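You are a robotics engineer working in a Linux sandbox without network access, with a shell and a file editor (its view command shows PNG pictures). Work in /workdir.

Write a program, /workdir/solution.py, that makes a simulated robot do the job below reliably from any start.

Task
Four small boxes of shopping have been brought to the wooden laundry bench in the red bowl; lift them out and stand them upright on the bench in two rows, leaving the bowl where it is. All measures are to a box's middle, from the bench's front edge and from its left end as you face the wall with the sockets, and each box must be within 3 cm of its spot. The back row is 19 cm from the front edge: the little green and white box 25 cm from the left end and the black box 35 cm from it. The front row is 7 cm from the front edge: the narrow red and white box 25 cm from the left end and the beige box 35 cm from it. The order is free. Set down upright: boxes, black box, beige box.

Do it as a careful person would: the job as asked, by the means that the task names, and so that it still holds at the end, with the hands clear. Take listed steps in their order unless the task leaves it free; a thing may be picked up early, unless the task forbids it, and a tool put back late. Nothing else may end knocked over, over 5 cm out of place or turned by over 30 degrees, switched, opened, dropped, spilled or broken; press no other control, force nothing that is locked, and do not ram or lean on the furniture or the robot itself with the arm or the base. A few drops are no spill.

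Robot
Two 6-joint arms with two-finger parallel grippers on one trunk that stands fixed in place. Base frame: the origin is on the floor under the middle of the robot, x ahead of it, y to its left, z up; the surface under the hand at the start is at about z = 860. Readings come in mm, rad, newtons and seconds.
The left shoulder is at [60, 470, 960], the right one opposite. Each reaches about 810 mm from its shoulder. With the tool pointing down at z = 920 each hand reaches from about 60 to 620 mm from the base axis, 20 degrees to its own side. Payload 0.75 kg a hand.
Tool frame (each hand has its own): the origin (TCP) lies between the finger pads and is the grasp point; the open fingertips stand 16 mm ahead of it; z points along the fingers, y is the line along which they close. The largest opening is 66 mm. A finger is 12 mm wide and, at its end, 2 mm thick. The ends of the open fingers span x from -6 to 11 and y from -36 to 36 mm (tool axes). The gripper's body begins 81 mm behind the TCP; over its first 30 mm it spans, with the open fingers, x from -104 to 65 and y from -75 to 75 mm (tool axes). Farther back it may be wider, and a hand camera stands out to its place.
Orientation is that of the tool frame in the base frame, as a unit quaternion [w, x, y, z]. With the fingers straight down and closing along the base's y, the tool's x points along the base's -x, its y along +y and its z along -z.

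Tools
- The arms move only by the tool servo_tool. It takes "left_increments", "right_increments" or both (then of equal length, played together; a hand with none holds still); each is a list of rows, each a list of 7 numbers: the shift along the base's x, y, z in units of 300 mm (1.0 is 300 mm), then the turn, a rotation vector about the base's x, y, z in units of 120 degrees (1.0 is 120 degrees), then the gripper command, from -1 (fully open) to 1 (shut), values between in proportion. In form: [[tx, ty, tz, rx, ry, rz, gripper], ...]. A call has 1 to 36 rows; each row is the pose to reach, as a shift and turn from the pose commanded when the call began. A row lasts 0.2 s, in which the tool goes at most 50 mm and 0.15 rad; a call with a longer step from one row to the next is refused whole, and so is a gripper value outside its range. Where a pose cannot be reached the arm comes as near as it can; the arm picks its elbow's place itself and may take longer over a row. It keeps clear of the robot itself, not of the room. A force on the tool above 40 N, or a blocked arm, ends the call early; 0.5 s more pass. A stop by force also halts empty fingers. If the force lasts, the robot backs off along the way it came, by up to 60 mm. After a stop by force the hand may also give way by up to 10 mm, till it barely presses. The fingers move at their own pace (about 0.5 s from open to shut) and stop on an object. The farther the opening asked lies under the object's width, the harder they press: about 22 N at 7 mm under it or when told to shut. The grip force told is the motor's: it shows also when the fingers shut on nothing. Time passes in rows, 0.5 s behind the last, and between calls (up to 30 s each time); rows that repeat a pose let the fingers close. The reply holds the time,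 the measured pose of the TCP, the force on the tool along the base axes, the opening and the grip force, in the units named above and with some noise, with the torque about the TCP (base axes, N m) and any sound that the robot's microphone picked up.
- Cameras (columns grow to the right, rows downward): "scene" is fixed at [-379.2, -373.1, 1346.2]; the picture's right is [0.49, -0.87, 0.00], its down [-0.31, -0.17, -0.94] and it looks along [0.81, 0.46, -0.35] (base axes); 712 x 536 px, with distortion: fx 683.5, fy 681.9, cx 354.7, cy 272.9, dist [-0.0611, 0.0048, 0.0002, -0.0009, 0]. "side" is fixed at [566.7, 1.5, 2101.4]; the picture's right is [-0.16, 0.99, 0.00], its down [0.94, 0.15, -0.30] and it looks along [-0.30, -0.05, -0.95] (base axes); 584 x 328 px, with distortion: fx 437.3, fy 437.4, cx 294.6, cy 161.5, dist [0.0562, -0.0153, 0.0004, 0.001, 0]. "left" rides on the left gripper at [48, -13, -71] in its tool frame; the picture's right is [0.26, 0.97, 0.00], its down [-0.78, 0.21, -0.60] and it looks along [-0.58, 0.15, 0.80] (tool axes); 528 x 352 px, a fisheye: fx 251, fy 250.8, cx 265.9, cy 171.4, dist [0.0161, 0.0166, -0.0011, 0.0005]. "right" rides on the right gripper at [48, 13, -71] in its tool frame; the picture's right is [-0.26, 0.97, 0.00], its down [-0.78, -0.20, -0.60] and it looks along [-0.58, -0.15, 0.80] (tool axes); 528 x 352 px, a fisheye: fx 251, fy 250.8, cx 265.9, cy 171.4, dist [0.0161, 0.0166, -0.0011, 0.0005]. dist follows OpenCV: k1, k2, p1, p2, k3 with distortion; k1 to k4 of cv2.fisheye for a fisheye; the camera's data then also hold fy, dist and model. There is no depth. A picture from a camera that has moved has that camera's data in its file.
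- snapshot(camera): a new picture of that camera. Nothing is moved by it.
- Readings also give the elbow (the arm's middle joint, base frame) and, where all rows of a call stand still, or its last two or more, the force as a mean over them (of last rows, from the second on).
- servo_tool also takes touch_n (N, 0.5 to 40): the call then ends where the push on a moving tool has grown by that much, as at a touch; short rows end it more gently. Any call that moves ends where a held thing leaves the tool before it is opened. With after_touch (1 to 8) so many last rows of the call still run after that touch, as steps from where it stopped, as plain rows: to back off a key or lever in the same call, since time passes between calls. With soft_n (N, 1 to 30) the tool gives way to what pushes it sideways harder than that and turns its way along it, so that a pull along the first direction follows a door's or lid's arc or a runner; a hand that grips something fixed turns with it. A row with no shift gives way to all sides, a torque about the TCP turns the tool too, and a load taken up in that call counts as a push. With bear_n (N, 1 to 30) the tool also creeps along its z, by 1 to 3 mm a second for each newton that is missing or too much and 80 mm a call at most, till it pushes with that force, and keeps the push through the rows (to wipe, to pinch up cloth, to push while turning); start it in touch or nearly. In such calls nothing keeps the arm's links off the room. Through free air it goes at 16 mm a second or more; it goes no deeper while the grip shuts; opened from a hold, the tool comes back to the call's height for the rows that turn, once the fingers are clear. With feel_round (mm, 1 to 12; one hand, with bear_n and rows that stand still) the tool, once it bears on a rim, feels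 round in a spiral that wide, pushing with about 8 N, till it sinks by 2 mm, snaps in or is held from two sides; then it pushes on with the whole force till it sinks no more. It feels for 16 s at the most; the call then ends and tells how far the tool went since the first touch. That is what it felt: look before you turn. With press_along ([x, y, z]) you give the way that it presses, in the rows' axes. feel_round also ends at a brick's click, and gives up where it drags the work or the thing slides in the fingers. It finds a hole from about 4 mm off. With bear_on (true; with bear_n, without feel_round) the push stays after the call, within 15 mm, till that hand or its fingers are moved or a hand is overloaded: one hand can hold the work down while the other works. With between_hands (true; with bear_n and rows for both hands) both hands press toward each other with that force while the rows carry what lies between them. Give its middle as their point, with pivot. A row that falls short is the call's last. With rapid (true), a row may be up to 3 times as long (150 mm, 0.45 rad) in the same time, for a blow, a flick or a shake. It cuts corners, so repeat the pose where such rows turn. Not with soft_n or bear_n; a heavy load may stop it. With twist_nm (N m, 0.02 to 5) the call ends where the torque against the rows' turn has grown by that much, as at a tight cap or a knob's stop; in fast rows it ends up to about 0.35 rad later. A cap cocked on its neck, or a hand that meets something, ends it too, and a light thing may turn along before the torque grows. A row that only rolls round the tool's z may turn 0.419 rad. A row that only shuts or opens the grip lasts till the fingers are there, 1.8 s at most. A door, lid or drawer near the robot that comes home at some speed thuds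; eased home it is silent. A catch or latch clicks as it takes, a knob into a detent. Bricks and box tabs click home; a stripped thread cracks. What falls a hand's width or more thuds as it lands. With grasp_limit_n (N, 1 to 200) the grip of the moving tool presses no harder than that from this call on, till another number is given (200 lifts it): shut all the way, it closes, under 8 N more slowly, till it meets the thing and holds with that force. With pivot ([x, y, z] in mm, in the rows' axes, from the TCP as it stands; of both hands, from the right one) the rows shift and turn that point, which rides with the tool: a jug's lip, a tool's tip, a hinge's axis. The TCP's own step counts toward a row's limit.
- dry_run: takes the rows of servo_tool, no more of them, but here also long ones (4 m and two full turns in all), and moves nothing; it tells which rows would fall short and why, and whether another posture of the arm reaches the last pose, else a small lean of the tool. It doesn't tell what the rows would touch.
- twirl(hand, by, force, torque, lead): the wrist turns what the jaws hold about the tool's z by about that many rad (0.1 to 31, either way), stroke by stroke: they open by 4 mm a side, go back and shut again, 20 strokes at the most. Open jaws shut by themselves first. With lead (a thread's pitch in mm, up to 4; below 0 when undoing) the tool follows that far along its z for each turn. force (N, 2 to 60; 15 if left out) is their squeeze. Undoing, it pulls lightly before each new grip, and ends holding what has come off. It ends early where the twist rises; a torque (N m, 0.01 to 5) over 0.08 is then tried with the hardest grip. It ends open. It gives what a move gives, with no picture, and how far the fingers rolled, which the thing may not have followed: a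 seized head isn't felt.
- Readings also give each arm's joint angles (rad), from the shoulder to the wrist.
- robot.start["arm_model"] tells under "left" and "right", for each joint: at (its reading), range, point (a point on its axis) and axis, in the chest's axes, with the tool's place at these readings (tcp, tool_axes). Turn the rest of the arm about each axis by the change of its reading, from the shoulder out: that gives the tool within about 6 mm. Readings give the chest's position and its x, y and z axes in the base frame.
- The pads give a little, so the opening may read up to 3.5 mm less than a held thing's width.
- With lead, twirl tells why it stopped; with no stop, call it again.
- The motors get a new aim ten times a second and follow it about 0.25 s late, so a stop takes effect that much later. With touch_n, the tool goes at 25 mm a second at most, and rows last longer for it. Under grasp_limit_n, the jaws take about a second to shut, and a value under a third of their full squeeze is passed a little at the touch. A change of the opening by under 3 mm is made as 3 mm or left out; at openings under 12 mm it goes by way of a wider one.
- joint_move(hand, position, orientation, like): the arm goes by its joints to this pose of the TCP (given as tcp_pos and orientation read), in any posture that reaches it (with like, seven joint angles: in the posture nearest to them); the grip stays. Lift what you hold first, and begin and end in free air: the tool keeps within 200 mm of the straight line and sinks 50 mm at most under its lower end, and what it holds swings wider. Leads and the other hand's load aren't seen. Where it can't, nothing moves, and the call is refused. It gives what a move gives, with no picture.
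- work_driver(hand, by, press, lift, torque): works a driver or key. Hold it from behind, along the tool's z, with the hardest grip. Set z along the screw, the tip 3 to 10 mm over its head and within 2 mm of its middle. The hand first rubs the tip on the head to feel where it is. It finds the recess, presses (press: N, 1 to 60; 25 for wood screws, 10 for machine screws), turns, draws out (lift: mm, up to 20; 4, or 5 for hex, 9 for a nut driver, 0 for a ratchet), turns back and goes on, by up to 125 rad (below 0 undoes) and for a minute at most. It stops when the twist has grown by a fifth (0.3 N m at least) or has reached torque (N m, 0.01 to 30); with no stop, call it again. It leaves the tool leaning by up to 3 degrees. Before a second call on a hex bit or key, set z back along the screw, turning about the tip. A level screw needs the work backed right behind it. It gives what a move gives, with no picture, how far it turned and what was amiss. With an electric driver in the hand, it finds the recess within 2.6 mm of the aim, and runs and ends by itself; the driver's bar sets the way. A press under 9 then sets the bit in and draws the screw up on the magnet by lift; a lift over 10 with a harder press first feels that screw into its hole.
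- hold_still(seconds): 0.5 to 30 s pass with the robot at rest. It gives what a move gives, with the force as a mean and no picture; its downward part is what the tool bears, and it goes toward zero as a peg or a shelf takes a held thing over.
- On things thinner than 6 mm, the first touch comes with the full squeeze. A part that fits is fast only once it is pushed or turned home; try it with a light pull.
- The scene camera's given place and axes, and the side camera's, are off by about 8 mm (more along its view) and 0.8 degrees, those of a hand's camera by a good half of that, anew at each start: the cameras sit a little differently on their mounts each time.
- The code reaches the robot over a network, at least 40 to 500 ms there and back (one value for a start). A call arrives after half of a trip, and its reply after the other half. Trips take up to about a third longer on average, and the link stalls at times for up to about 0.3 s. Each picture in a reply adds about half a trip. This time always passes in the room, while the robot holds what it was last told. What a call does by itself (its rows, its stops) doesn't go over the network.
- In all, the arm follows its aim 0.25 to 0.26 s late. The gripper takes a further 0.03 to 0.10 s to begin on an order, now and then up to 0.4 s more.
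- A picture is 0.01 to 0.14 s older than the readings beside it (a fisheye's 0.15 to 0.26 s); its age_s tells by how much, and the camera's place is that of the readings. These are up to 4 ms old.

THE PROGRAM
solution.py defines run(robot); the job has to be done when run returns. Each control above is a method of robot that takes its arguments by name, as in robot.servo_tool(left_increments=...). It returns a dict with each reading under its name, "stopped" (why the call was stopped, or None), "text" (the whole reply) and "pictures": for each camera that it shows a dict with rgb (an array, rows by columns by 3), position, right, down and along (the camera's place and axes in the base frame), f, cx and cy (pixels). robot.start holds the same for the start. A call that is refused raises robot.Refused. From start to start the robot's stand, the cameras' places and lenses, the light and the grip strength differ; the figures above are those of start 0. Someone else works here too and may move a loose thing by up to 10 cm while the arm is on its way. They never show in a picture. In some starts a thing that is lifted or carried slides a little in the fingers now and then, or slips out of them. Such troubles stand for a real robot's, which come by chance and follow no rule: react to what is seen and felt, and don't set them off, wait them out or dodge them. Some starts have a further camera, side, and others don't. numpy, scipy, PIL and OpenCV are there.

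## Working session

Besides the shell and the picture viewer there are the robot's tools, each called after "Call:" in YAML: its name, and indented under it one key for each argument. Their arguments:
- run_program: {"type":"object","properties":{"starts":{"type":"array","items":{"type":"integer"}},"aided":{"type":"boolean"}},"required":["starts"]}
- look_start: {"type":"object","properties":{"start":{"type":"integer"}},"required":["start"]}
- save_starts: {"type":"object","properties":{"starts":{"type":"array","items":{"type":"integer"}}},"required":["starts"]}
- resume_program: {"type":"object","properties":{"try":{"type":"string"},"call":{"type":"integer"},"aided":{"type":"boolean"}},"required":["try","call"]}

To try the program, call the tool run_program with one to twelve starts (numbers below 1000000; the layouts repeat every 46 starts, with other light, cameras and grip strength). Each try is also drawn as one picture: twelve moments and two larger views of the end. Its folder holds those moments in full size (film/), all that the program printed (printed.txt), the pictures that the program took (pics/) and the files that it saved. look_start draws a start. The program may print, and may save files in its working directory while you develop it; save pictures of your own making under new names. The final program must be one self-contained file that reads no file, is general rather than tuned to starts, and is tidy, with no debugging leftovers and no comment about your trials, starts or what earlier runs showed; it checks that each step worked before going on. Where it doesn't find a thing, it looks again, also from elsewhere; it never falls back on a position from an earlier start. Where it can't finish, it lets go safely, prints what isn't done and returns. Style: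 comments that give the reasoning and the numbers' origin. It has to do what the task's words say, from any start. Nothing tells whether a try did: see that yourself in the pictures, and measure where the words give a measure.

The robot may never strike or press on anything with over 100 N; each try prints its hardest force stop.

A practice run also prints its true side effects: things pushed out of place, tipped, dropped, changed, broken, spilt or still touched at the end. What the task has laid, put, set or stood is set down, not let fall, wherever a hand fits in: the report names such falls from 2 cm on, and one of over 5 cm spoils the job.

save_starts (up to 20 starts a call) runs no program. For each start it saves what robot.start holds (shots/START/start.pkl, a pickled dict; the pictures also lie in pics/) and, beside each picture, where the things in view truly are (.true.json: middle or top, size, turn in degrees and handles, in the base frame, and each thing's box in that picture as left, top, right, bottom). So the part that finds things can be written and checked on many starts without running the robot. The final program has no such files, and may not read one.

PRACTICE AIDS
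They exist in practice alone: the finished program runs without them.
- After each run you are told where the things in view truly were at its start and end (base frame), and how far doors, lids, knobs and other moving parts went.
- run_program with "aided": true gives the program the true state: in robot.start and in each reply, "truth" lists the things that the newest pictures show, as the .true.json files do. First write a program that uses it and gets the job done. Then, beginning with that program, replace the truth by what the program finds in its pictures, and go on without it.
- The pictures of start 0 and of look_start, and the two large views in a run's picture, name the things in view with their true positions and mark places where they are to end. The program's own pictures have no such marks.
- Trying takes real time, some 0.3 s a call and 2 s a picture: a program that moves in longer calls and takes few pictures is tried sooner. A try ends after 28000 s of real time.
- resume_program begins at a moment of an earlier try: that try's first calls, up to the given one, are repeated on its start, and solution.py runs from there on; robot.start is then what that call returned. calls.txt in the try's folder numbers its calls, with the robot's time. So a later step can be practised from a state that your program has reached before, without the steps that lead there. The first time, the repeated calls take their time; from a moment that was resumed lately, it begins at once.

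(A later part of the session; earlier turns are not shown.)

```bash
cd /workdir; cat src/a_head.py src/b_picture.py
```

```text
"""Lift four boxes out of the red bowl and stand them in two rows on the bench.

Neither arm reaches both the bowl and all four spots, so a box goes straight to
its spot where one arm can do that with room to spare, and otherwise by way of a
place on the bench that both arms reach.  Everything is located with the hand
cameras, by fitting the outlines of the boxes, the bowl and the bench to the
pictures; the same fits tell how far each hand truly is from where it is read.
A box that slips, falls over or is moved is found anew, stood up and set down again.
Lengths are in mm; a pose or frame is a 4 x 4 matrix, in the base frame unless said.
"""
import contextlib
import itertools

import cv2
import numpy as np
from scipy.optimize import least_squares
from scipy.spatial.transform import Rotation

# ---------------------------------------------------------------- the job

# Each box's measured size (through its two labelled faces, across them, height) and
# its spot as the task gives it (from the bench's front edge, from its left end).
# Tall boxes come first, since a short one is hard to reach beside them.
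SIZES = {"black": (50, 70, 100), "red": (50, 50, 120),
         "green": (25, 50, 70), "beige": (30, 70, 100)}
SPOTS = {"black": (190, 350), "red": (70, 250),
         "green": (190, 250), "beige": (70, 350)}

BENCH_Z = 860.0          # the surface under the hands, from the robot's description
BENCH_FREE = 285.0       # oddments lie on the bench from this far behind its edge
BOWL_FLOOR_Z = BENCH_Z + 4.0
RIM_Z = BENCH_Z + 150.0
# The bowl (360 x 320 x 150) is a rectangle with these half sides, grown outward
# by the first number of each pair at the height given by the second.
BOWL_CORE = np.array([95.0, 75.0])
BOWL_WALL = np.array([[45, BENCH_Z + 2], [69, RIM_Z - 3], [82, RIM_Z - 4], [82, RIM_Z - 14]])
RIM_OUT, RIM_ROLL = 77.0, 8.0    # the rolled rim: its middle's offset and its radius

OPEN = 66.0              # the gripper's largest opening


# ---------------------------------------------------------------- geometry

def turn(vector):
    """The matrix of a rotation vector, or of each of a stack."""
    flat = np.reshape(vector, (-1, 3))
    return Rotation.from_rotvec(flat).as_matrix().reshape(np.shape(vector) + (3,))


def turn_of(matrix):
    return Rotation.from_matrix(matrix).as_rotvec()


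def pose(place=(0, 0, 0), axes=np.eye(3)):
    """One pose, or a stack of them where place or axes are stacks."""
    place, axes = np.asarray(place, float), np.asarray(axes, float)
    result = np.zeros(np.broadcast_shapes(place.shape[:-1], axes.shape[:-2]) + (4, 4))
    result[..., :3, :3], result[..., :3, 3], result[..., 3, 3] = axes, place, 1
    return result


def yawed(angle):
    return turn(np.multiply.outer(angle, [0, 0, 1.0]))


def inverse(frame):
    return np.linalg.inv(frame)


def carry(frames, points):
    """Points given in a frame (or in each of a stack of frames), in the base frame."""
    return points @ np.swapaxes(frames[..., :3, :3], -1, -2) + frames[..., None, :3, 3]


def displaced(frame, twist):
    """The frame shifted and turned about its origin by a twist (six numbers, base axes)."""
    return pose(frame[..., :3, 3] + twist[..., :3], turn(twist[..., 3:]) @ frame[..., :3, :3])


def twist_to(target, frame):
    """The twist that displaces frame to target."""
    spin = turn_of(target[..., :3, :3] @ np.swapaxes(frame[..., :3, :3], -1, -2))
    return np.concatenate([target[..., :3, 3] - frame[..., :3, 3], spin], axis=-1)


def apart(one, other, lever=0.0):
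    """The distance between poses; a turn counts as the way that a lever's end goes."""
    if lever:
        return np.linalg.norm(twist_to(one, other) * np.repeat([1, lever], 3), axis=-1)
    return np.linalg.norm(one[..., :3, 3] - other[..., :3, 3], axis=-1)


def raised(frame, height):
    return pose(np.multiply.outer(height, [0, 0, 1])) @ frame


def backed(tool, distance):
    """The tool drawn back along its fingers."""
    return tool @ pose((0, 0, -distance))


def hand_axes(yaw, lean):
    """Fingers down and closing along y, leant toward the camera's side, then yawed."""
    return yawed(yaw) @ turn([0, -lean, 0]) @ np.diag([-1.0, 1, -1])


def squared(frame, direction):
    """The frame turned about its origin, the shortest way, till an axis lies along direction."""
    parts = np.asarray(direction) @ frame[:3, :3]
    axis = np.argmax(np.abs(parts))
    spin = Rotation.align_vectors(direction, frame[:3, axis] * np.sign(parts[axis]))[0]
    return pose(frame[:3, 3], spin.as_matrix() @ frame[:3, :3])


def between(frames, step=12.0, step_turn=0.07):
    """Closely spaced poses along straight lines from each frame to the next."""
    path = [frames[0][None]]
    for a, b in zip(frames, frames[1:]):
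        twist = twist_to(b, a)
        count = int(max(apart(a, b) / step, np.linalg.norm(twist[3:]) / step_turn)) + 1
        path.append(displaced(a, np.arange(1, count + 1)[:, None] / count * twist))
    return np.concatenate(path)


def grid(*ranges):
    """All combinations of the ranges' values, one to a row."""
    return np.stack(np.meshgrid(*ranges, indexing="ij"), axis=-1).reshape(-1, len(ranges))


def rounded_distance(points, half):
    """Signed distance of points from a centred rectangle or cuboid."""
    over = np.abs(points) - half
    return np.linalg.norm(np.maximum(over, 0), axis=-1) + np.minimum(over.max(axis=-1), 0)


# ---------------------------------------------------------------- pictures

class Outline:
    """Sample points on a thing's edges, with the edges' directions, in its own frame.

    An edge is its two ends, and optionally two normals: it shows only to an eye on the
    outer side of one of them.  With a hue (weights of log red, green and blue) the edges
    run anticlockwise and count only where that hue is stronger inside than outside.
    """

    def __init__(self, edges, spacing, hue=None):
        points, tangents, faces, number = [], [], [], []
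        for k, (a, b, *normals) in enumerate(edges):
            a, b = np.asarray(a, float), np.asarray(b, float)
            length = np.linalg.norm(b - a)
            count = max(round(length / spacing), 1)
            points += [a + (b - a) * (i + 0.5) / count for i in range(count)]
            tangents += [(b - a) / length] * count
            faces += [normals or np.zeros((2, 3))] * count
            number += [k] * count
        self.points, self.tangents = np.array(points), np.array(tangents)
        self.faces, self.edge, self.hue = np.array(faces, float), np.array(number), hue

    def facing(self, frames):
        """How fully each point shows, from 0 to 1; frames are in the camera's frame.

        Edges seen end-on and faces seen edge-on count little, or their points would
        all gather on one line of the picture.
        """
        sight = inverse(frames)[..., None, :3, 3] - self.points
        sight /= np.linalg.norm(sight, axis=-1, keepdims=True)
        turned = np.einsum("...ni,nki->...nk", sight, self.faces).max(axis=-1)
        return np.clip(turned / 0.15, 0, 1) * np.linalg.norm(np.cross(sight, self.tangents), axis=-1)


def sample(image, pixels):
    """The image's values at pixels (..., 2), interpolated; zero outside it."""
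    flat = pixels.reshape(-1, 2).astype(np.float32)
    block = np.resize(flat, (len(flat) // 1024 + 1, 1024, 2))     # remap takes no long rows
    values = cv2.remap(image, block, None, cv2.INTER_LINEAR).reshape(-1, *image.shape[2:])
    return values[:len(flat)].reshape(pixels.shape[:-1] + image.shape[2:])


class Picture:
    """A hand camera's picture, prepared for fitting outlines to it."""

    def __init__(self, data):
        self.focal = np.array([data["f"], data["fy"]])
        self.centre = np.array([data["cx"], data["cy"]])
        self.bend = np.r_[data["dist"][::-1], 1]
        self.read_pose = pose(data["position"], Rotation.from_matrix(
            np.c_[data["right"], data["down"], data["along"]]).as_matrix())
        # In logarithms a step in colour counts alike in light and in shade; the added
        # 20 keeps the grain of the darkest parts from counting as edges.
        self.log = np.log(cv2.GaussianBlur(data["rgb"].astype(np.float32), (0, 0), 0.7) + 20)
        self.gradients = {}
        # The part that shows the room; the fisheye's image circle cuts off the corners.
        self.free = np.zeros(self.log.shape[:2], np.float32)
        cv2.circle(self.free, tuple(self.centre.astype(int)), int(0.52 * self.log.shape[1]), 1, -1)
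        self.free[[0, 1, -2, -1]] = self.free[:, [0, 1, -2, -1]] = 0

    def project(self, points):
        """Pixels of points given in the camera's frame (OpenCV's fisheye model)."""
        off_axis = np.maximum(np.hypot(points[..., 0], points[..., 1]), 1e-6)
        angle = np.minimum(np.arctan2(off_axis, points[..., 2]), 1.6)
        scale = angle * np.polyval(self.bend, angle ** 2) / off_axis
        return self.centre + self.focal * points[..., :2] * scale[..., None]

    def trace(self, frames, outline):
        """The outline's pixels and the unit normals of its edges there."""
        pixels = self.project(carry(frames, outline.points))
        step = self.project(carry(frames, outline.points + outline.tangents)) - pixels
        length = np.linalg.norm(step, axis=-1, keepdims=True)
        return pixels, step[..., ::-1] * [1, -1] / np.maximum(length, 1e-6)

    def strength(self, pixels, normals, blur, hue):
        """From 0 to 1: how plainly an edge with that normal runs through each pixel."""
        if blur not in self.gradients:
            # Scaled so that the slope at a blurred step equals the step's height.
            smooth = cv2.GaussianBlur(self.log, (0, 0), blur) * 2.5 * (blur + 0.5)
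            self.gradients[blur] = np.gradient(smooth, axis=(1, 0))
        dx, dy = (sample(slope, pixels) for slope in self.gradients[blur])
        nx, ny = normals[..., :1].astype(np.float32), normals[..., 1:].astype(np.float32)
        across, along = dx * nx + dy * ny, dy * nx - dx * ny
        if hue is None:
            across, along = np.linalg.norm(across, axis=-1), np.linalg.norm(along, axis=-1)
        else:
            across, along = across @ hue, np.abs(along @ hue)
        # What changes along the edge as well is print or grain, and is taken off.
        step = np.maximum(across - 1.5 * along, 0)
        return step / (step + 0.2)           # a step by a fifth counts half

    def edge_offsets(self, pixels, normals, outline, span):
        """For each pixel, how far along its normal the nearest plain edge lies, and how plain."""
        shifts = np.arange(-span, span + 0.1, 0.25)
        probes = pixels[:, None] + shifts[:, None] * normals[:, None]
        profile = self.strength(probes, normals[:, None], 0.7, outline.hue)
        # Neighbours on one edge are pooled, which leaves long straight edges standing.
        index = np.arange(len(pixels))
        pool = (outline.edge[:, None] == outline.edge) & (np.abs(index[:, None] - index) <= 1)
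        profile = pool @ profile / pool.sum(axis=1, keepdims=True)
        best = np.argmax(profile, axis=1)
        return shifts[best], profile[index, best] * (np.abs(shifts[best]) < span)

    def likeness(self, points, colours):
        """What share of the points (in the camera's frame) has one of the colours; 0.5 if none shows.

        A colour is three ranges: of log red/green, log green/blue and log brightness.
        """
        pixels = self.project(points)
        red, green, blue = np.moveaxis(sample(self.log, pixels), -1, 0)
        values = np.stack([red - green, green - blue, np.maximum(red, green)], axis=-1)[..., None, :]
        low, high = np.moveaxis(colours, -1, 0)
        beyond = np.maximum(low - values, values - high) / [0.12, 0.12, 0.3]
        liked, free = np.clip(1 - beyond, 0, 1).prod(axis=-1).max(axis=-1), sample(self.free, pixels)
        return ((free * liked).sum(axis=-1) + 0.5) / (free.sum(axis=-1) + 1)


CHANCE = 0.25            # about the edge strength that a misplaced outline gathers


def support(picture, outline, frames, shown, blur, par=CHANCE):
    """How well the shown points of an outline lie on edges, for each frame."""
    pixels, normals = picture.trace(frames, outline)
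    gain = picture.strength(pixels, normals, blur, outline.hue) - par
    return (shown * sample(picture.free, pixels) * gain).sum(axis=-1)


class Overlay:
    """An outline laid over a picture; shown tells how fully each of its points shows.

    frames_at maps deviations, each with a standard spread of one, to the outline's frame
    in the camera's frame.
    """

    def __init__(self, picture, outline, shown, frames_at):
        self.picture, self.outline, self.shown, self.frames_at = picture, outline, shown, frames_at

    def support(self, deviations, blur):
        return support(self.picture, self.outline, self.frames_at(deviations), self.shown, blur)

    def snap(self, deviations, span):
        """Pair the points with the edges that lie within span pixels of them."""
        self.pixels, self.normals = self.picture.trace(self.frames_at(deviations), self.outline)
        self.offsets, plain = self.picture.edge_offsets(self.pixels, self.normals, self.outline, span)
        self.used = self.shown * (sample(self.picture.free, self.pixels) > 0.99)
        # Each is taken as good to only 2 px: neighbours share the errors of shape and lens.
        self.weights = self.used * plain * (plain > CHANCE) / 2

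    def misses(self, deviations):
        pixels = self.picture.project(carry(self.frames_at(deviations), self.outline.points))
        miss = ((pixels - self.pixels) * self.normals).sum(axis=1) - self.offsets
        return self.weights * miss / (1 + miss ** 2) ** 0.25


class Fit:
    """The so many deviations at which the overlays lie best on their pictures' edges."""

    def __init__(self, count, *overlays):
        # First by guesses drawn round the best so far, ever closer, as the pictures sharpen.
        draw = np.random.default_rng(0)
        best, cover = np.zeros(count), 1.5 * np.eye(count)
        for blur in (5, 5, 3, 3, 2, 2, 1):
            guesses = draw.multivariate_normal(best, cover, 200)
            guesses[0] = best
            merit = sum(overlay.support(guesses, blur) for overlay in overlays)
            ranked = guesses[np.argsort(0.25 * np.square(guesses).sum(axis=1) - merit)[:20]]
            best = ranked[0]
            cover = 0.15 * cover + 0.85 * (ranked - best).T @ (ranked - best) / len(ranked)
        # Then by least squares to the edges nearby.
        for span in (4, 2):
            for overlay in overlays:
                overlay.snap(best, span)
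            result = least_squares(lambda u: np.hstack([u, *(one.misses(u) for one in overlays)]),
                                   best, method="lm", max_nfev=60)
            best = result.x
        self.deviations, self.cover = best, inverse(result.jac.T @ result.jac)
        self.frame = overlays[0].frames_at(best)
        self.points = sum(overlay.used.sum() for overlay in overlays)
        self.quality = CHANCE + sum(one.support(best, 1) for one in overlays) / max(self.points, 3)

    def merit(self, par=CHANCE):
        return (self.quality - par) * self.points
```

```bash
cd /workdir; cat src/e_plan.py
```

```text
# ---------------------------------------------------------------- planning

AMPLE_ROOM = 22.0        # more clearance than this is no better: the arm's errors are smaller
LEAST_ROOM = 6.0         # no move is made with less
TRAVEL_Z = RIM_Z + 55    # the TCP's height for an empty hand, well over the rim
SAG = 20.0               # how much lower than planned a box may hang from an outstretched arm
BACK_OFF = 75.0          # a hand comes and goes along its fingers over this length


def holds_for(box, frame):
    """Places for the TCP in a box that rests at frame: (place in the box's frame, penalty)."""
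    up, height = frame[2, :3], box.height(frame)
    if abs(up[2]) > 0.7:
        # The pads stay above the box's middle, so that it hangs straight; deep grips hold best.
        return [((0, 0, np.sign(up[2]) * (box.size[2] / 2 - depth)), max(35 - depth, 0) ** 2 / 40)
                for depth in np.array([0.15, 0.26, 0.37]) * box.size[2]]
    # A lying box is best taken toward its top end, with the fingertips clear of the ground.
    return [(up * max(0.08 * height, 20 - height / 2) + [0, 0, part * box.size[2]], penalty)
            for part, penalty in ((0.2, 0), (0, 3), (-0.25, 5), (0.35, 5))]


def grips_for(box, frame):
    """Ways to pinch a box that rests at frame: (tool in the box's frame, opening, penalty)."""
    # To give a box a quarter turn, the hand leans one way to take it and the other to leave it.
    leans = range(-15, 45, 5) if frame[2, 2] > 0.9 else range(-60, 65, 10)
    for axis, sign in itertools.product((0, 1), (1, -1)):
        closing = sign * frame[:3, axis]
        if box.size[axis] > OPEN - 12 or abs(closing[2]) > 0.6:
            continue
        for lean, (place, penalty) in itertools.product(leans, holds_for(box, frame)):
            axes = hand_axes(np.arctan2(-closing[0], closing[1]), np.radians(lean))
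            axes = Rotation.align_vectors(closing, axes[:, 1])[0].as_matrix() @ axes
            # A slight lean shows the camera two faces; a narrow side leaves the fingers more play.
            penalty += (lean - 15) ** 2 * 0.005 + (box.size[axis] - box.size[0]) * 0.12
            yield pose(place, frame[:3, :3].T @ axes), min(OPEN, box.size[axis] + 26), penalty


def way_out(linkage, tools):
    """For each pose at a box, the path of the open hand from it up to the travelling height."""
    clear = backed(tools, BACK_OFF)
    rise = np.maximum(TRAVEL_Z - clear[..., 2, 3], 0)
    path = [backed(tools, distance) for distance in np.linspace(0, BACK_OFF, 4)]
    path += [raised(clear, part * rise) for part in (0.2, 0.4, 0.6, 0.8, 1)]
    return linkage.leant_in(np.array(path))


@contextlib.contextmanager
def supposing(box, frame):
    """For a while, take the box to be at this frame, or nowhere."""
    kept, box.frame = box.frame, frame
    try:
        yield
    finally:
        box.frame = kept


def way_across(world, linkage, box, grip, start, place):
    """The lowest clear path that carries a box from start to place, and its clearance."""
    best = None, -np.inf
    for lift in (45, 80, 115, 145, 170, 195):
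        level = BENCH_Z + lift + max(box.height(start), box.height(place)) / 2
        frames = between([start, raised(start, max(level - start[2, 3], 0)),
                          raised(place, level - place[2, 3]), place])
        tools = linkage.leant_in(frames @ grip)
        if not linkage.reaches(tools).all():
            continue
        frames = tools @ inverse(grip)
        load = np.minimum(world.box_room(box, frames), world.box_room(box, raised(frames, -SAG)))
        # A box may start out close to a neighbour or the bowl's wall; while it goes
        # straight up it only has to come no closer.
        rising = np.linalg.norm(frames[:, :2, 3] - start[:2, 3], axis=1) < 3
        load[rising & (load > min(load[0], 2) - 3)] = AMPLE_ROOM
        with supposing(box, None):
            room = min(load.min(), linkage.room(world, tools, box.size[0]).min())
        if room > best[1] + 1:
            best = tools, room
        if room >= AMPLE_ROOM:
            break
    return best


def coming_room(world, linkage, box, tools, opening):
    """The clearance of an open hand that comes to each pose at a box; -inf if too little."""
    # A nearly straight arm is less sure of its place: count that as lost room.
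    room = 10 + (linkage.reach - np.linalg.norm(linkage.stretch(tools), axis=1)) / 2
    room = np.minimum(room, AMPLE_ROOM) * linkage.reaches(tools) * (tools[:, 2, 2] < -0.4)
    fit = np.flatnonzero(room >= LEAST_ROOM)
    for poses in way_out(linkage, tools[fit]) if len(fit) else ():
        still = room[fit] >= LEAST_ROOM
        if still.any():
            found = linkage.room(world, poses[still], opening, box) * linkage.reaches(poses[still])
            room[fit[still]] = np.minimum(room[fit[still]], found)
    return np.where(room >= LEAST_ROOM, room, -np.inf)


def merits(world, linkage, box, start, places):
    """The grips that fit at start, and the merit of each for going to each of the places."""
    grips, table = [], []
    spin = np.linalg.norm(twist_to(places, start)[:, 3:], axis=1)
    spin[spin > 2.9] = np.inf        # a half turn could come to go either way round
    for grip, opening, penalty in grips_for(box, start):
        with supposing(box, start):
            taking = coming_room(world, linkage, box, start[None] @ grip, opening)[0]
        if np.isfinite(taking):
            with supposing(box, None):
                setting = coming_room(world, linkage, box, places @ grip, opening)
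            grips.append((grip, opening, penalty))
            flatness = 25 * (1 + (places @ grip)[:, 2, 2]) ** 2      # a flat hand sags the most
            table.append(np.minimum(taking, setting) - penalty - spin - flatness)
    return grips, np.reshape(table, (len(grips), len(places)))


class Transfer:
    """One arm takes a box by one grip (the tool's pose in the box's frame) and sets it down.

    Its merit is its clearance, less penalties that count a poor grip as so many mm of it.
    """

    def __init__(self, linkage, grip, opening, penalty, place, merit=0.0):
        self.linkage, self.grip, self.opening, self.penalty = linkage, grip, opening, penalty
        self.place, self.merit = place, merit

    def room(self, world, box):
        """The least clearance in coming, carrying and going."""
        linkage = self.linkage
        rooms = [AMPLE_ROOM, way_across(world, linkage, box, self.grip, box.frame, self.place)[1]]
        for frame in (box.frame, self.place):
            path = way_out(linkage, frame @ self.grip)
            with supposing(box, frame):
                rooms += list(linkage.room(world, path, self.opening, box) * linkage.reaches(path))
        return min(rooms)


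class Stroke(Transfer):
    """The fingertips press on a lying box and draw it along; a brisk push may follow.

    In the box's frame, a subclass gives these two moves of the hand (draw, push),
    the box's poses on the way (stages), and the places where its middle may end (ends).
    """
    HOVER = 8.0          # the grip is a pose so far over the one that presses

    def __init__(self, linkage, box, pressed, yaw, lean, opening, penalty):
        axes = box.frame[:3, :3].T @ hand_axes(yaw, np.radians(lean))
        grip = pose(pressed + self.HOVER * box.frame[2, :3] - axes @ TIP_FAR, axes)
        super().__init__(linkage, grip, opening, penalty, box.frame @ self.stages[-1])

    def room(self, world, box):
        frames = box.frame @ self.stages
        load = world.box_room(box, frames)
        if load.min() < min(load[0], 2) - 3 or world.brink(carry(box.frame, self.ends)).min() < 20:
            return -np.inf           # it would meet something, or might fall off the bench
        tools = box.frame @ pose([np.zeros(3), self.draw, self.draw + self.push]) @ self.grip
        rooms = []
        for frame, tool in zip(frames[[0, 1, 3]], tools):
            with supposing(box, frame):
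                rooms.append(coming_room(world, self.linkage, box, tool[None], self.opening)[0])
        return min(rooms)


class Tipping(Stroke):
    """Rolls up a box that lies flat on a labelled face, where the fingers cannot get round it.

    Pressed just inside an upper edge and drawn outward, a box turns over the edge below.
    Friction holds it so for the first 30 degrees; a brisk push down then flips it past its balance.
    """

    def __init__(self, linkage, box, outward, lean):
        up, thickness = np.array([np.sign(box.frame[2, 0]), 0, 0]), box.size[0]
        edge = (outward - up) * box.size / 2
        rolls = turn(np.outer(np.radians([0, 30, 60, 90]), np.cross(up, outward)))
        self.stages = pose(edge, rolls) @ pose(-edge)
        self.draw, self.push = outward * thickness / 2, outward * thickness / 5 - up * (thickness - 8)
        # If the flip fails, the box skids back by up to its thickness.
        self.ends = np.array([self.stages[-1, :3, 3], -outward * thickness])
        # Both fingertips stand across the edge, and bear on their inner corners once the box
        # has begun to turn.  The hand leans a little outward, out of the rising box's way.
        pressed = (outward + up) * box.size / 2 - outward * thickness / 7
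        x, y, _ = box.frame[:3, :3] @ -outward
        # On its side a box has yet to be turned once, and on its head twice.
        penalty = 6 * (1 + outward[2]) + abs(lean - 15) / 2
        super().__init__(linkage, box, pressed, np.arctan2(y, x), lean, 30, penalty)


class Dragging(Stroke):
    """Slides a lying box along: the fingertips have more hold on it than the ground has."""

    def __init__(self, linkage, box, shift, ahead, yaw, lean):
        self.draw, self.push = shift @ box.frame[:3, :3], np.zeros(3)
        self.stages, self.ends = pose(np.linspace(0, self.draw, 4)), self.draw[None]
        # Pressed ahead of its middle, by that part of its size, it is the likelier to tip.
        pressed = (box.frame[2, :3] / 2 + ahead * self.draw / np.linalg.norm(shift)) * box.size
        super().__init__(linkage, box, pressed, yaw, lean, 14, 30 * ahead + abs(lean - 15) / 8)


def best_transfer(world, linkages, box, places, onward=None):
    """The best transfer to one of the places, if any; onward is the merit of going on from each."""
    if onward is not None:
        places, onward = places[np.isfinite(onward)], onward[np.isfinite(onward)]
    best, bar = None, -np.inf
    for linkage in linkages if len(places) else ():
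        grips, table = merits(world, linkage, box, box.frame, places)
        if onward is not None:
            table = 0.8 * np.minimum(table, onward) + 0.2 * np.maximum(table, onward)
        # The table knows only a transfer's two ends: follow up its best entries in full.
        tried = []
        for row, column in zip(*np.unravel_index(np.argsort(-table, axis=None), table.shape)):
            transfer = Transfer(linkage, *grips[row], places[column], table[row, column])
            if transfer.merit <= bar or len(tried) >= 10:
                break
            if len(places) > 2 and sum(apart(transfer.place, other) < 20 for other in tried) >= 2:
                continue
            tried.append(transfer.place)
            room = transfer.room(world, box)
            transfer.merit = min(transfer.merit, room - transfer.penalty)
            if room < LEAST_ROOM or transfer.merit <= bar:
                continue
            if onward is not None and box.upright():
                with supposing(box, transfer.place):
                    second = best_transfer(world, linkages, box, world.spots(box))
                transfer.merit = min(transfer.merit, second.merit + 2 if second else -np.inf)
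            if transfer.merit > bar:
                best, bar = transfer, transfer.merit + 0.5
    return best


def free_places(world, linkages, box, attitudes, step):
    """Free places on the bench that the arms may reach, every so many mm and degrees."""
    x, y, yaw = grid(range(45, 240, step), range(-800, -45, step), range(-180, 180, step)).T
    frames = pose(np.c_[x, y, 0 * x], yawed(np.radians(yaw)) @ attitudes[:, None]).reshape(-1, 4, 4)
    margins = frames[:, :2, 3] * [1, -1] - np.abs(frames[:, :2, :3]) @ box.size / 2
    frames = frames[margins.min(axis=1) > 10]        # from the front edge and the left end
    places = raised(world.bench.frame @ frames, box.height(frames) / 2)
    for linkage in linkages:
        span = np.linalg.norm(places[:, :2, 3] - linkage.shoulder[:2], axis=1)
        places = places[span < linkage.reach + linkage.hand / 2]
    places = places[world.bowl.offset(places[:, :3, 3]) > 100]
    return places[world.box_room(box, places) > AMPLE_ROOM]


def plan_standing(world, linkages, box, places):
    """The best transfer that stands the box at one of the places, to go on from there."""
    # A transfer fits as well backward, so the second one is rated from the spot.
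    onward = np.vstack([merits(world, linkage, box, spot, places)[1]
                        for linkage in linkages for spot in world.spots(box)])
    # A fallen box is worth standing up even while its spot is not free.
    onward = onward.max(axis=0, initial=-np.inf if box.upright() else 0)
    return best_transfer(world, linkages, box, places, onward)


def plan_laying(world, linkages, box, attitudes):
    """The best transfer that leaves a fallen box where a hand has the room to turn it over."""
    places, onward = [], []
    for attitude in attitudes:
        places.append(free_places(world, linkages[:1], box, attitude[None], 30))
        # That hand leans by 40 or 50 degrees over the end that is up, or is to come up.
        end = -1 if attitude[2, 2] < -0.9 else 1
        rooms = [coming_room(world, linkages[0], box, places[-1] @ grip, opening)
                 for grip, opening, _ in grips_for(box, pose(axes=attitude))
                 if -0.8 < end * grip[2, 2] < -0.6 and end * grip[2, 3] > 1]
        onward.append(np.max([np.full(len(places[-1]), -np.inf), *rooms], axis=0))
    return best_transfer(world, linkages, box, np.concatenate(places), np.concatenate(onward))


def best_stroke(world, box, strokes):
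    for stroke in strokes:
        stroke.merit = stroke.room(world, box) - stroke.penalty
    return max((stroke for stroke in strokes if np.isfinite(stroke.merit)),
               key=lambda stroke: stroke.merit, default=None)


def plan_tipping(world, linkages, box):
    """The best way to roll a flat box onto one of its narrow faces, if any."""
    if abs(box.frame[2, 0]) < 0.6 or box.size[0] == box.size[1]:
        return None
    ways = itertools.product(linkages, np.eye(3)[1:], (1, -1), (5, 10, 15))
    return best_stroke(world, box, [Tipping(linkage, box, sign * axis, lean)
                                    for linkage, axis, sign, lean in ways])


def plan_dragging(world, linkages, box):
    """The best way to slide a lying box to where it has clearly more room, if any."""
    if np.abs(box.frame[2, :2]).max() < 0.97:
        return None
    x, y = grid(range(-90, 91, 15), range(-90, 91, 15)).T
    shifts, lengths = np.c_[x, y, 0 * x], np.hypot(x, y)
    stages = pose(np.linspace(0, shifts, 5)) @ box.frame
    # With 60 mm free all round a box, the hand fits whichever way it is turned.
    rooms = np.minimum(world.box_room(box, stages), world.brink(stages[..., :3, 3]) - 30).clip(max=60)
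    gains = (rooms[-1] - rooms[0] - lengths / 8) * (rooms > rooms[0] - 2).all(axis=0)
    # Drawn along a side that is not a fifth longer than its height, it would rather topple.
    spans = (np.abs(shifts @ box.frame[:3, :3]) / box.size).max(axis=1)
    gains *= 1.2 * box.height(box.frame) * spans < lengths
    for best in np.argsort(-gains)[:min(np.sum(gains > 8), 3)]:
        ways = itertools.product(linkages, (0, 0.2), np.radians(range(0, 360, 30)), (-10, 10, 30))
        drags = [Dragging(linkage, box, shifts[best], *way) for linkage, *way in ways]
        if drag := best_stroke(world, box, drags):
            return drag
    return None


def plan(world, linkages, box):
    """The next transfer for a box; None if there is no safe one."""
    best = best_transfer(world, linkages, box, world.spots(box))
    if box.upright():
        # It may be handed from arm to arm.
        detours = [(plan_standing, free_places(world, linkages, box, UPRIGHT, 15))]
    else:
        # The bench is bare only on the left arm's side.
        detours = [(plan_standing, free_places(world, linkages[:1], box, UPRIGHT, 30)),
                   (plan_laying, LYING)] + [(plan_laying, HEADLONG)] * bool(box.frame[2, 2] < -0.7)
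    for planner, options in detours:
        if not best or best.merit < (8 if box.upright() else -8):
            other = planner(world, linkages, box, options)
            # A further grip is worth its own risk only for clearly more merit.
            if other and (not best or other.merit > best.merit + 4):
                best = other
    return best or plan_tipping(world, linkages, box)


def plan_clearing(world, linkages, hemmed):
    """A box that is in the way of another, and a transfer that sets it aside at the left end."""
    def aside(frames):
        return (inverse(world.bench.frame) @ frames)[..., 1, 3] > -150

    moves = []
    for box in sorted(world.known_boxes(hemmed), key=lambda box: apart(box.frame, hemmed.frame)):
        if box.upright() and not aside(box.frame) and world.ground(box.frame[None, :3, 3]) == BENCH_Z:
            places = free_places(world, linkages[:1], box, UPRIGHT, 30)
            places = places[aside(places) & (apart(places, hemmed.frame) > 120)]
            if transfer := best_transfer(world, linkages, box, places):
                moves.append((box, transfer))
    with contextlib.ExitStack() as stack:
        for box, _ in moves:
            stack.enter_context(supposing(box, None))
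        return moves[0] if moves and plan(world, linkages, hemmed) else None


def next_move(world, linkages, waiting):
    """One of the waiting boxes, or one in its way, and a safe transfer for it."""
    # Fallen boxes need the most room, so they come first.  As a last resort a finger may
    # press a neighbour aside: by a centimetre at its top, which no box here topples from.
    for give, box in itertools.product((0, 16), sorted(waiting, key=Box.upright)):
        world.give = give
        if transfer := plan(world, linkages, box) or plan_dragging(world, linkages, box):
            return box, transfer
        if move := plan_clearing(world, linkages, box):
            world.boxes.sort(key=lambda other: other is move[0])     # it goes back last
            return move
    return None


def plan_landing(world, linkage, box, grip, start, place):
    """Where to set down a box that has swung in the fingers: at place, near it, or lying."""
    places = np.concatenate([place[None], free_places(world, [linkage], box, UPRIGHT, 15),
                             free_places(world, [linkage], box, LYING, 30)])
    costs = np.sqrt(apart(places, place, 60)) + 5 * (1 - places[:, 2, 2])
    table = coming_room(world, linkage, box, places @ grip, OPEN) - costs
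    rated = ((way_across(world, linkage, box, grip, start, places[k])[1], k)
             for k in np.argsort(-table)[:20] if np.isfinite(table[k]))
    return next((places[k] for room, k in rated if room >= LEAST_ROOM), place)
```

```bash
cd /workdir; cat src/c_world.py src/d_arm.py
```

```text
# ---------------------------------------------------------------- the things

# Each thing's colour (see Picture.likeness), wide enough for gloss and any colour cast.
COLOURS = {"bench": ((0.05, 0.45), (0.2, 0.6), (4.2, 6)),
           "bowl": ((0.6, 1.6), (-0.05, 0.3), (3.7, 6)),
           "black": ((-0.05, 0.28), (-0.05, 0.2), (0, 4.8)),
           "red": ((0.45, 1.5), (-0.05, 0.25), (4.8, 6)),
           "green": ((-0.7, -0.08), (0.28, 1.0), (4.0, 6)),
           "beige": ((-0.03, 0.22), (0.06, 0.32), (5.0, 6)),
           "label": ((-0.08, 0.22), (-0.05, 0.25), (4.9, 6))}
# Each label's coloured band or name: its height over the box's middle, in parts of the box's
# height, and weights of log red, green and blue that tell it from the label's white by about 1.
BANDS = {"black": (0.22, (0, -0.8, 0)), "red": (0.11, (5, -5, 0)),
         "green": (-0.3, (-0.8, 0, 0)), "beige": (0.22, (0, 3, -3))}

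# A box stands upright or on its head, or lies on a labelled face or on one of its sides.
# In falling it may also come to lean on the bowl's wall or on another box.
UPRIGHT, HEADLONG = np.eye(3)[None], np.diag([1.0, -1, -1])[None]
LYING, LEANING = turn(np.multiply.outer(np.radians([90, 30]),
                                        [[0, 1, 0], [1, 0, 0], [0, -1, 0], [-1, 0, 0]]))


class Thing:
    frame = None         # None while it is not known where the thing is
    doubted = False      # a picture did not show it at its frame, so it has to be found anew
    telling = 24         # so many points of its outline have to show to raise a doubt

    def __str__(self):
        return f"the {self.name}" + " box" * (self.name in SIZES)

    def wanted(self):
        return self.frame is None or self.doubted

    def colours(self, _frame):
        """Points on the thing, and the colours that they may have."""
        return self.patch, [COLOURS[self.name]]


class Bench(Thing):
    """Its frame is at the front left corner, with x toward the wall and y to the left."""
    name, telling = "bench", np.inf      # it cannot be moved
    patch = grid((20, 100, 180), (-20, -100, -180), [0])     # points that have its colour

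    def outline(self, _eye):
        # Wood is yellower and lighter than what lies round it.  From outside, the top's
        # side faces show as well, so each edge is used only from over the bench.
        # As measured, the edges show about 3 mm farther out than they are.
        inward_x, inward_y = (1, 0, 0), (0, -1, 0)
        front = [((-3, -y, 0), (-3, -y - 90, 0), inward_x, inward_x) for y in range(0, 630, 90)]
        end = [((x + 90, 2, 0), (x, 2, 0), inward_y, inward_y) for x in range(0, 360, 90)]
        return Outline(front + end, 12, hue=(2.0, 0.0, -1.3))

    def guesses(self, _world):
        """Any corner that a robot standing about square to the bench has in reach."""
        x, y, yaw = grid(range(130, 290, 10), range(150, 700, 10), np.radians(range(-12, 13, 4))).T
        return pose(np.c_[x, y, np.full(len(x), BENCH_Z)], yawed(yaw))


class Bowl(Thing):
    """Its frame is on the bench under its middle, with x along its longer side."""
    name, telling = "bowl", 36
    patch = np.array([[x, y, 135] for x, y in grid((-150, 0, 150), (-130, 0, 130)) if x or y])

    def outline(self, eye):
        """The outer contour of the rolled rim, seen from eye (in the bowl's frame)."""
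        ring, faces = [], []
        for quarter, corner in enumerate([(1, 1), (-1, 1), (-1, -1), (1, -1)]):
            for angle in np.linspace(0, np.pi / 2, 7) + quarter * np.pi / 2:
                outward = np.array([np.cos(angle), np.sin(angle), 0])
                middle = np.r_[BOWL_CORE * corner, RIM_Z - BENCH_Z - RIM_ROLL] + RIM_OUT * outward
                # The sight line grazes the roll where the roll's normal is square to it.
                sight = middle - eye
                normal = np.array([0, 0, sight @ outward]) - sight[2] * outward
                ring.append(middle + RIM_ROLL * normal / np.linalg.norm(normal))
                # From outside the wall's slope, the rim lies red on red before the wall.
                faces.append([0, 0, 0.2] - outward)
        return Outline(zip(ring, ring[1:] + ring[:1], faces, faces), 14, hue=(1.0, -1.0, 0.0))

    def guesses(self, _world):
        x, y, yaw = grid(range(250, 500, 14), range(-560, 160, 14), np.radians(range(-90, 90, 15))).T
        return pose(np.c_[x, y, np.full(len(x), BENCH_Z)], yawed(yaw))

    def offset(self, points):
        """How far outside the core rectangle the points lie."""
        return rounded_distance(carry(inverse(self.frame), points)[..., :2], BOWL_CORE)


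class Box(Thing):
    """Its frame is at its middle, with the axes in the order of its size and z to its top."""
    set_down = False     # a hand has set it where it is, rather than lost it there
    tumbled = False      # it has fallen, and its label has not been seen upright since
    # Nine points that make a square grid when seen along any axis.
    patch = np.array([[x, y, (x + y + 1) % 3 - 1] for x, y in grid((-1, 0, 1), (-1, 0, 1))]) / 3

    def __init__(self, name):
        self.name, self.size = name, np.array(SIZES[name], float)
        edges = []
        for axis, one, two in itertools.product(range(3), (-1, 1), (-1, 1)):
            along, first, second = np.roll(np.eye(3), -axis, axis=0) * [[1], [one], [two]]
            middle, half = (first + second) * self.size / 2, along * self.size / 2
            edges.append((middle - half, middle + half, first, second))
        self.edges = Outline(edges, 7)

    def outline(self, _eye):
        return self.edges

    def colours(self, frame):
        up = squared(frame, [0, 0, 1])[2, :3].round()
        labels = [COLOURS["label"]] * bool(up[0])
        return np.where(up, up / 2, self.patch) * self.size, [COLOURS[self.name], *labels]

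    def guesses(self, world, attitude=UPRIGHT[0]):
        """Free places on the bowl's floor and on the bench round it."""
        x, y = grid(range(10, 340, 6), range(-900, 0, 6)).T
        places = carry(world.bench.frame, np.c_[x, y, np.full(len(x), self.height(attitude) / 2)])
        offset = world.bowl.offset(places)
        places[offset < 45, 2] += BOWL_FLOOR_Z - BENCH_Z
        places = places[(offset < 40) | (offset > 70)]
        for box in world.known_boxes(self):
            if not box.doubted:
                places = places[box.distance(places) > 6]
        return pose(places[:, None], yawed(np.radians(range(-90, 90, 15))) @ attitude).reshape(-1, 4, 4)

    def height(self, frames):
        """Its extent in the vertical."""
        return np.abs(frames[..., 2, :3]) @ self.size

    def distance(self, points):
        return rounded_distance(carry(inverse(self.frame), points), self.size / 2)

    def upright(self):
        return self.frame[2, 2] > 0.9

    def balls(self):
        """Small spheres (x, y, z, radius) along its outline."""
        spots = grid((-1, 0, 1), (-1, 0, 1), (-1, -0.5, 0, 0.5, 1))
        spots = spots[spots[:, :2].any(axis=1)] * (self.size / 2 - 4)
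        return np.c_[spots, np.full(len(spots), 5)]


class World:
    """What is known of the bench, the bowl and the boxes."""
    give = 0             # how far the slanted back of a finger may ease a loose thing aside

    def __init__(self):
        self.bench, self.bowl = Bench(), Bowl()
        self.boxes = [Box(name) for name in SIZES]
        self.things = [self.bowl, self.bench, *self.boxes]

    def known_boxes(self, without=None):
        return [box for box in self.boxes if box.frame is not None and box is not without]

    def spots(self, box):
        """The box on its spot, with the one labelled face to the front or the other."""
        back, along = SPOTS[box.name]
        return self.bench.frame @ pose((back, -along, box.size[2] / 2), yawed(np.array([0, np.pi])))

    def ground(self, points):
        """The height of what each point is over: the bowl's floor or the bench."""
        return np.where(self.bowl.offset(points) < BOWL_WALL[1, 0], BOWL_FLOOR_Z, BENCH_Z)

    def brink(self, points):
        """How far each point is from the bench's front edge or left end."""
        return (carry(inverse(self.bench.frame), points)[..., :2] * [1, -1]).min(axis=-1)

    def settled(self, box, frame):
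        """The box at rest on its lowest face, straight under the frame."""
        rest = squared(frame, [0, 0, 1])
        rest[2, 3] = self.ground(rest[None, :3, 3])[0] + box.height(rest) / 2
        return rest

    def room(self, points, without=None, floor=True, give=0):
        """Distance from each point to the nearest thing that must not be touched."""
        flat, give = points.reshape(-1, 3), np.broadcast_to(give, points.shape[:-1]).ravel()
        section = np.c_[self.bowl.offset(flat), flat[:, 2]]
        gaps = []
        for a, b in zip(BOWL_WALL, BOWL_WALL[1:]):
            part = np.clip((section - a) @ (b - a) / np.sum((b - a) ** 2), 0, 1)
            gaps.append(np.linalg.norm(section - a - part[:, None] * (b - a), axis=1) - 3 + give)
        x, y, z = carry(inverse(self.bench.frame), flat).T
        gaps.append(np.maximum(BENCH_FREE - x, z - 55))     # comb, watch, glasses: under 55 mm
        gaps.append(480 - x)                                # the appliances at the wall
        gaps.append(np.maximum(-x, 210 - 0.4 * x - y))      # the door beyond the left end
        if floor:
            gaps.append(flat[:, 2] - BOWL_FLOOR_Z)
        gaps += [box.distance(flat) + give for box in self.known_boxes(without)]
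        return np.min(gaps, axis=0).reshape(points.shape[:-1])

    def box_room(self, box, frames):
        """The box's own clearance at each of the frames."""
        balls = box.balls()
        return (self.room(carry(frames, balls[:, :3]), box, floor=False) - balls[:, 3]).min(axis=-1)

    def in_sight(self, eye, points, without):
        """Which points neither the bowl's wall nor a box hides from eye."""
        seen = np.ones(points.shape[:-1], bool)
        rays = eye - points
        if self.bowl.frame is not None and without is not self.bowl:
            # From the point up to the rim's height, a free ray stays on one side of the wall.
            climb = np.clip((RIM_Z - points[..., 2]) / np.maximum(rays[..., 2], 1), 0, 1)
            probes = points + np.multiply.outer([0, 0.35, 0.7, 1], climb[..., None] * rays)
            wall = np.interp(probes[..., 2], BOWL_WALL[:2, 1], BOWL_WALL[:2, 0])
            side = self.bowl.offset(probes) - wall
            seen &= (side.max(axis=0) < 0) | ((side.min(axis=0) > 0) & (side[-1] > 20))
        for box in self.known_boxes(without):
            start = carry(inverse(box.frame), points)
            along = rays @ box.frame[:3, :3] + 1e-9
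            hits = np.array([(sign * (box.size / 2 + 2) - start) / along for sign in (-1, 1)])
            entry, leave = hits.min(axis=0).max(axis=-1), hits.max(axis=0).min(axis=-1)
            seen &= (entry > leave) | (leave < 0) | (entry > 1)
        return seen


# ---------------------------------------------------------------- the arms' build

SPARE_REACH = 20.0       # so far short of straight, the elbow still has 30 degrees of bend


class Linkage:
    """An arm's kinematics and bulk, from robot.start["arm_model"]."""

    def __init__(self, side, start):
        model = start["arm_model"][side]
        self.side = side
        self.limits = np.array(model["range"])
        self.shoulder, elbow, wrist = np.add(model["point"], start["chest position"])[[1, 3, 5]]
        self.upper = np.linalg.norm(elbow - self.shoulder)
        self.fore = np.linalg.norm(wrist - elbow)
        self.hand = np.linalg.norm(np.add(model["tcp"], start["chest position"]) - wrist)
        self.reach = self.upper + self.fore - SPARE_REACH

    def stretch(self, tools):
        """The vector from the shoulder to the wrist."""
        return tools[..., :3, 3] - self.hand * tools[..., :3, 2] - self.shoulder

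    def leant_in(self, tools, spare=SPARE_REACH):
        """The poses, with the wrist swung toward the shoulder as far as the reach demands."""
        line, fingers = tools[..., :3, 3] - self.shoulder, tools[..., :3, 2]
        length = np.linalg.norm(line, axis=-1)
        reach = self.upper + self.fore - spare
        allowed = (length ** 2 + self.hand ** 2 - reach ** 2) / (2 * length * self.hand)
        angle = np.arccos((fingers * line).sum(axis=-1) / length)
        excess = np.maximum(angle - np.arccos(np.clip(allowed, -1, 1)), 0)
        spin = np.cross(fingers, line) * (excess / length / np.sin(angle))[..., None]
        return pose(tools[..., :3, 3], turn(spin) @ tools[..., :3, :3])

    def posture(self, tools):
        """Wrist and elbow places (elbow up), and the wrist's three joint angles."""
        stretch = self.stretch(tools)
        length = np.linalg.norm(stretch, axis=-1)
        heading = np.arctan2(stretch[:, 1], stretch[:, 0])
        opening = (self.upper ** 2 + length ** 2 - self.fore ** 2) / (2 * self.upper * length)
        rise = np.arcsin(stretch[:, 2] / length) + np.arccos(np.clip(opening, -1, 1))
        elbow = self.upper * np.c_[np.cos(rise) * np.cos(heading),
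                                   np.cos(rise) * np.sin(heading), np.sin(rise)]
        along = stretch - elbow
        along /= np.linalg.norm(along, axis=1, keepdims=True)
        across = np.c_[-np.sin(heading), np.cos(heading), 0 * heading]
        local = np.stack([np.cross(across, along), across, along], axis=1) @ tools[:, :3, :3]
        joints = np.c_[np.arctan2(local[:, 1, 2], local[:, 0, 2]),
                       np.arccos(np.clip(local[:, 2, 2], -1, 1)),
                       np.arctan2(local[:, 2, 1], -local[:, 2, 0])]
        return stretch + self.shoulder, elbow + self.shoulder, joints

    def joint_twists(self, tool):
        """The tool's twist for a radian of each joint, one to a column."""
        wrist, elbow, _ = (part[0] for part in self.posture(tool[None]))
        across, along = np.cross([0, 0, 1], wrist - self.shoulder), wrist - elbow
        axes = np.array([[0, 0, 1], across, across, along, np.cross(along, tool[:3, 2]), tool[:3, 2]])
        axes /= np.linalg.norm(axes, axis=1, keepdims=True)
        points = np.array([self.shoulder, self.shoulder, elbow, wrist, wrist, wrist])
        return np.c_[np.cross(axes, tool[:3, 3] - points), axes].T

    def reaches(self, tools):
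        """Whether each pose is in reach, with the wrist away from its stops and from straight."""
        length = np.linalg.norm(self.stretch(tools), axis=-1)
        roll, pitch, spin = self.posture(tools)[2].T
        return ((length < self.reach + 0.1) & (length > 230) & (np.abs(roll) < 1.5)
                & (pitch > 0.45) & (pitch < self.limits[5, 1] - 0.1)
                & (np.abs(spin) < self.limits[6, 1] - 0.25))

    def body_balls(self):
        """Spheres (x, y, z, radius; tool frame) that fill the gripper's body.

        They span what the robot's description gives: the rail, 150 mm long and 81 mm
        behind the TCP, the camera out to x = 65 and the block opposite it to x = -104.
        """
        rail = [[x, y, -97, 17] for y, xs in ((0, (-24, 16)), (30, (-20, 14)), (60, (-10, 8)))
                for x in xs]
        mirrored = np.array(rail + [[-85, 8, -114, 23]])
        camera = [50, 13 if self.side == "right" else -13, -75, 15]
        middle = [camera, [-50, 0, -122, 18], [0, 0, -130, 30], [0, 0, -165, 34], [0, 0, -200, 45]]
        return np.unique(np.vstack([mirrored, mirrored * [1, -1, 1, 1], middle]), axis=0)

    def room(self, world, tools, opening, box=None):
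        """The clearance of the arm at each pose; the fingers may be at the given box."""
        body, fingers = self.body_balls(), finger_balls(opening)
        wrist, elbow, _ = self.posture(tools)
        # The forearm is about 70 mm thick; the upper arm stands over the robot's own table.
        part = np.array([0.2, 0.4, 0.6, 0.8, 1.0])[:, None]
        links = wrist[:, None] + part * (elbow - wrist)[:, None]
        tips = carry(tools, fingers[:, :3])
        # Heights are known best, and a fingertip that brushes the bench does no harm.
        over_ground = 3 * (tips[..., 2] - fingers[:, 3] - world.ground(tools[:, None, :3, 3]))
        # A finger's tip always has to find a gap; its slant begins behind the tip.
        give = world.give * np.clip((TIP_FAR[2] - fingers[:, 2]) / 30, 0, 1)
        return np.min([(world.room(carry(tools, body[:, :3])) - body[:, 3]).min(axis=1),
                       (world.room(tips, box, floor=False, give=give) - fingers[:, 3]).min(axis=1),
                       over_ground.min(axis=1),
                       (world.room(links) - 36).min(axis=1)], axis=0)


# Corners of a finger (tool frame; y counts outward from the pad's face), triangulated
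# from the hand cameras: the two of the tip, the inner one of the root, the outer edge's end.
TIP_NEAR, TIP_FAR = np.array([7.6, 0.2, 16.8]), np.array([-1.5, 0, 15.6])
ROOT, OUTER = np.array([-26, 6.6, -52]), np.array([19.2, 28, -42])
KNUCKLE = [[25, 4, -40], [26, 27, -40], [19, 6, -75], [19, 30, -75], [-22, 10, -72], [-22, 30, -72]]


def on_fingers(points, opening):
    """The given points of a finger, on the one finger and on the other."""
    return [(np.asarray(points) + [0, opening / 2, 0]) * [1, sign, 1] for sign in (1, -1)]


def finger_balls(opening):
    """Spheres that fill the fingers, which widen from the tip to 50 x 25 mm at the root."""
    centres = [[3, 0, 10], [2, 3, -5], [-5, 7, -22], [7, 9, -22], [-12, 14, -45], [12, 15, -42],
               [-8, 17, -64], [6, 17, -64]]
    return np.c_[np.vstack(on_fingers(centres, opening)), [6, 9, 9, 10, 13, 14, 15, 15] * 2]


def finger_outline(opening):
    lines = [[TIP_NEAR, TIP_FAR], [TIP_FAR, TIP_FAR + 0.8 * (ROOT - TIP_FAR)],
             [TIP_NEAR + [0, 1, 0], TIP_NEAR + 0.6 * (OUTER - TIP_NEAR)]]
    return Outline(np.concatenate(on_fingers(lines, opening)), 2.5)


def mask_fingers(picture, tool, opening):
    """Strike the fingers from the picture's free part; tool is in the camera's frame."""
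    blade, root = [TIP_NEAR, TIP_FAR, ROOT, OUTER, [19, 5, -42]], [ROOT, *KNUCKLE]
    covered = np.zeros(picture.free.shape, np.uint8)
    part = np.linspace(0, 1, 6)[:, None]
    for corners in on_fingers(blade, opening) + on_fingers(root, opening):
        # Straight edges bend in a fisheye, so each is followed point by point.
        points = np.vstack([a + part * (b - a) for a, b in itertools.combinations(corners, 2)])
        pixels = picture.project(carry(tool, points)).round().astype(np.int32)
        cv2.fillConvexPoly(covered, cv2.convexHull(pixels), 1)
    picture.free[cv2.dilate(covered, np.ones((7, 7))) > 0] = 0
```

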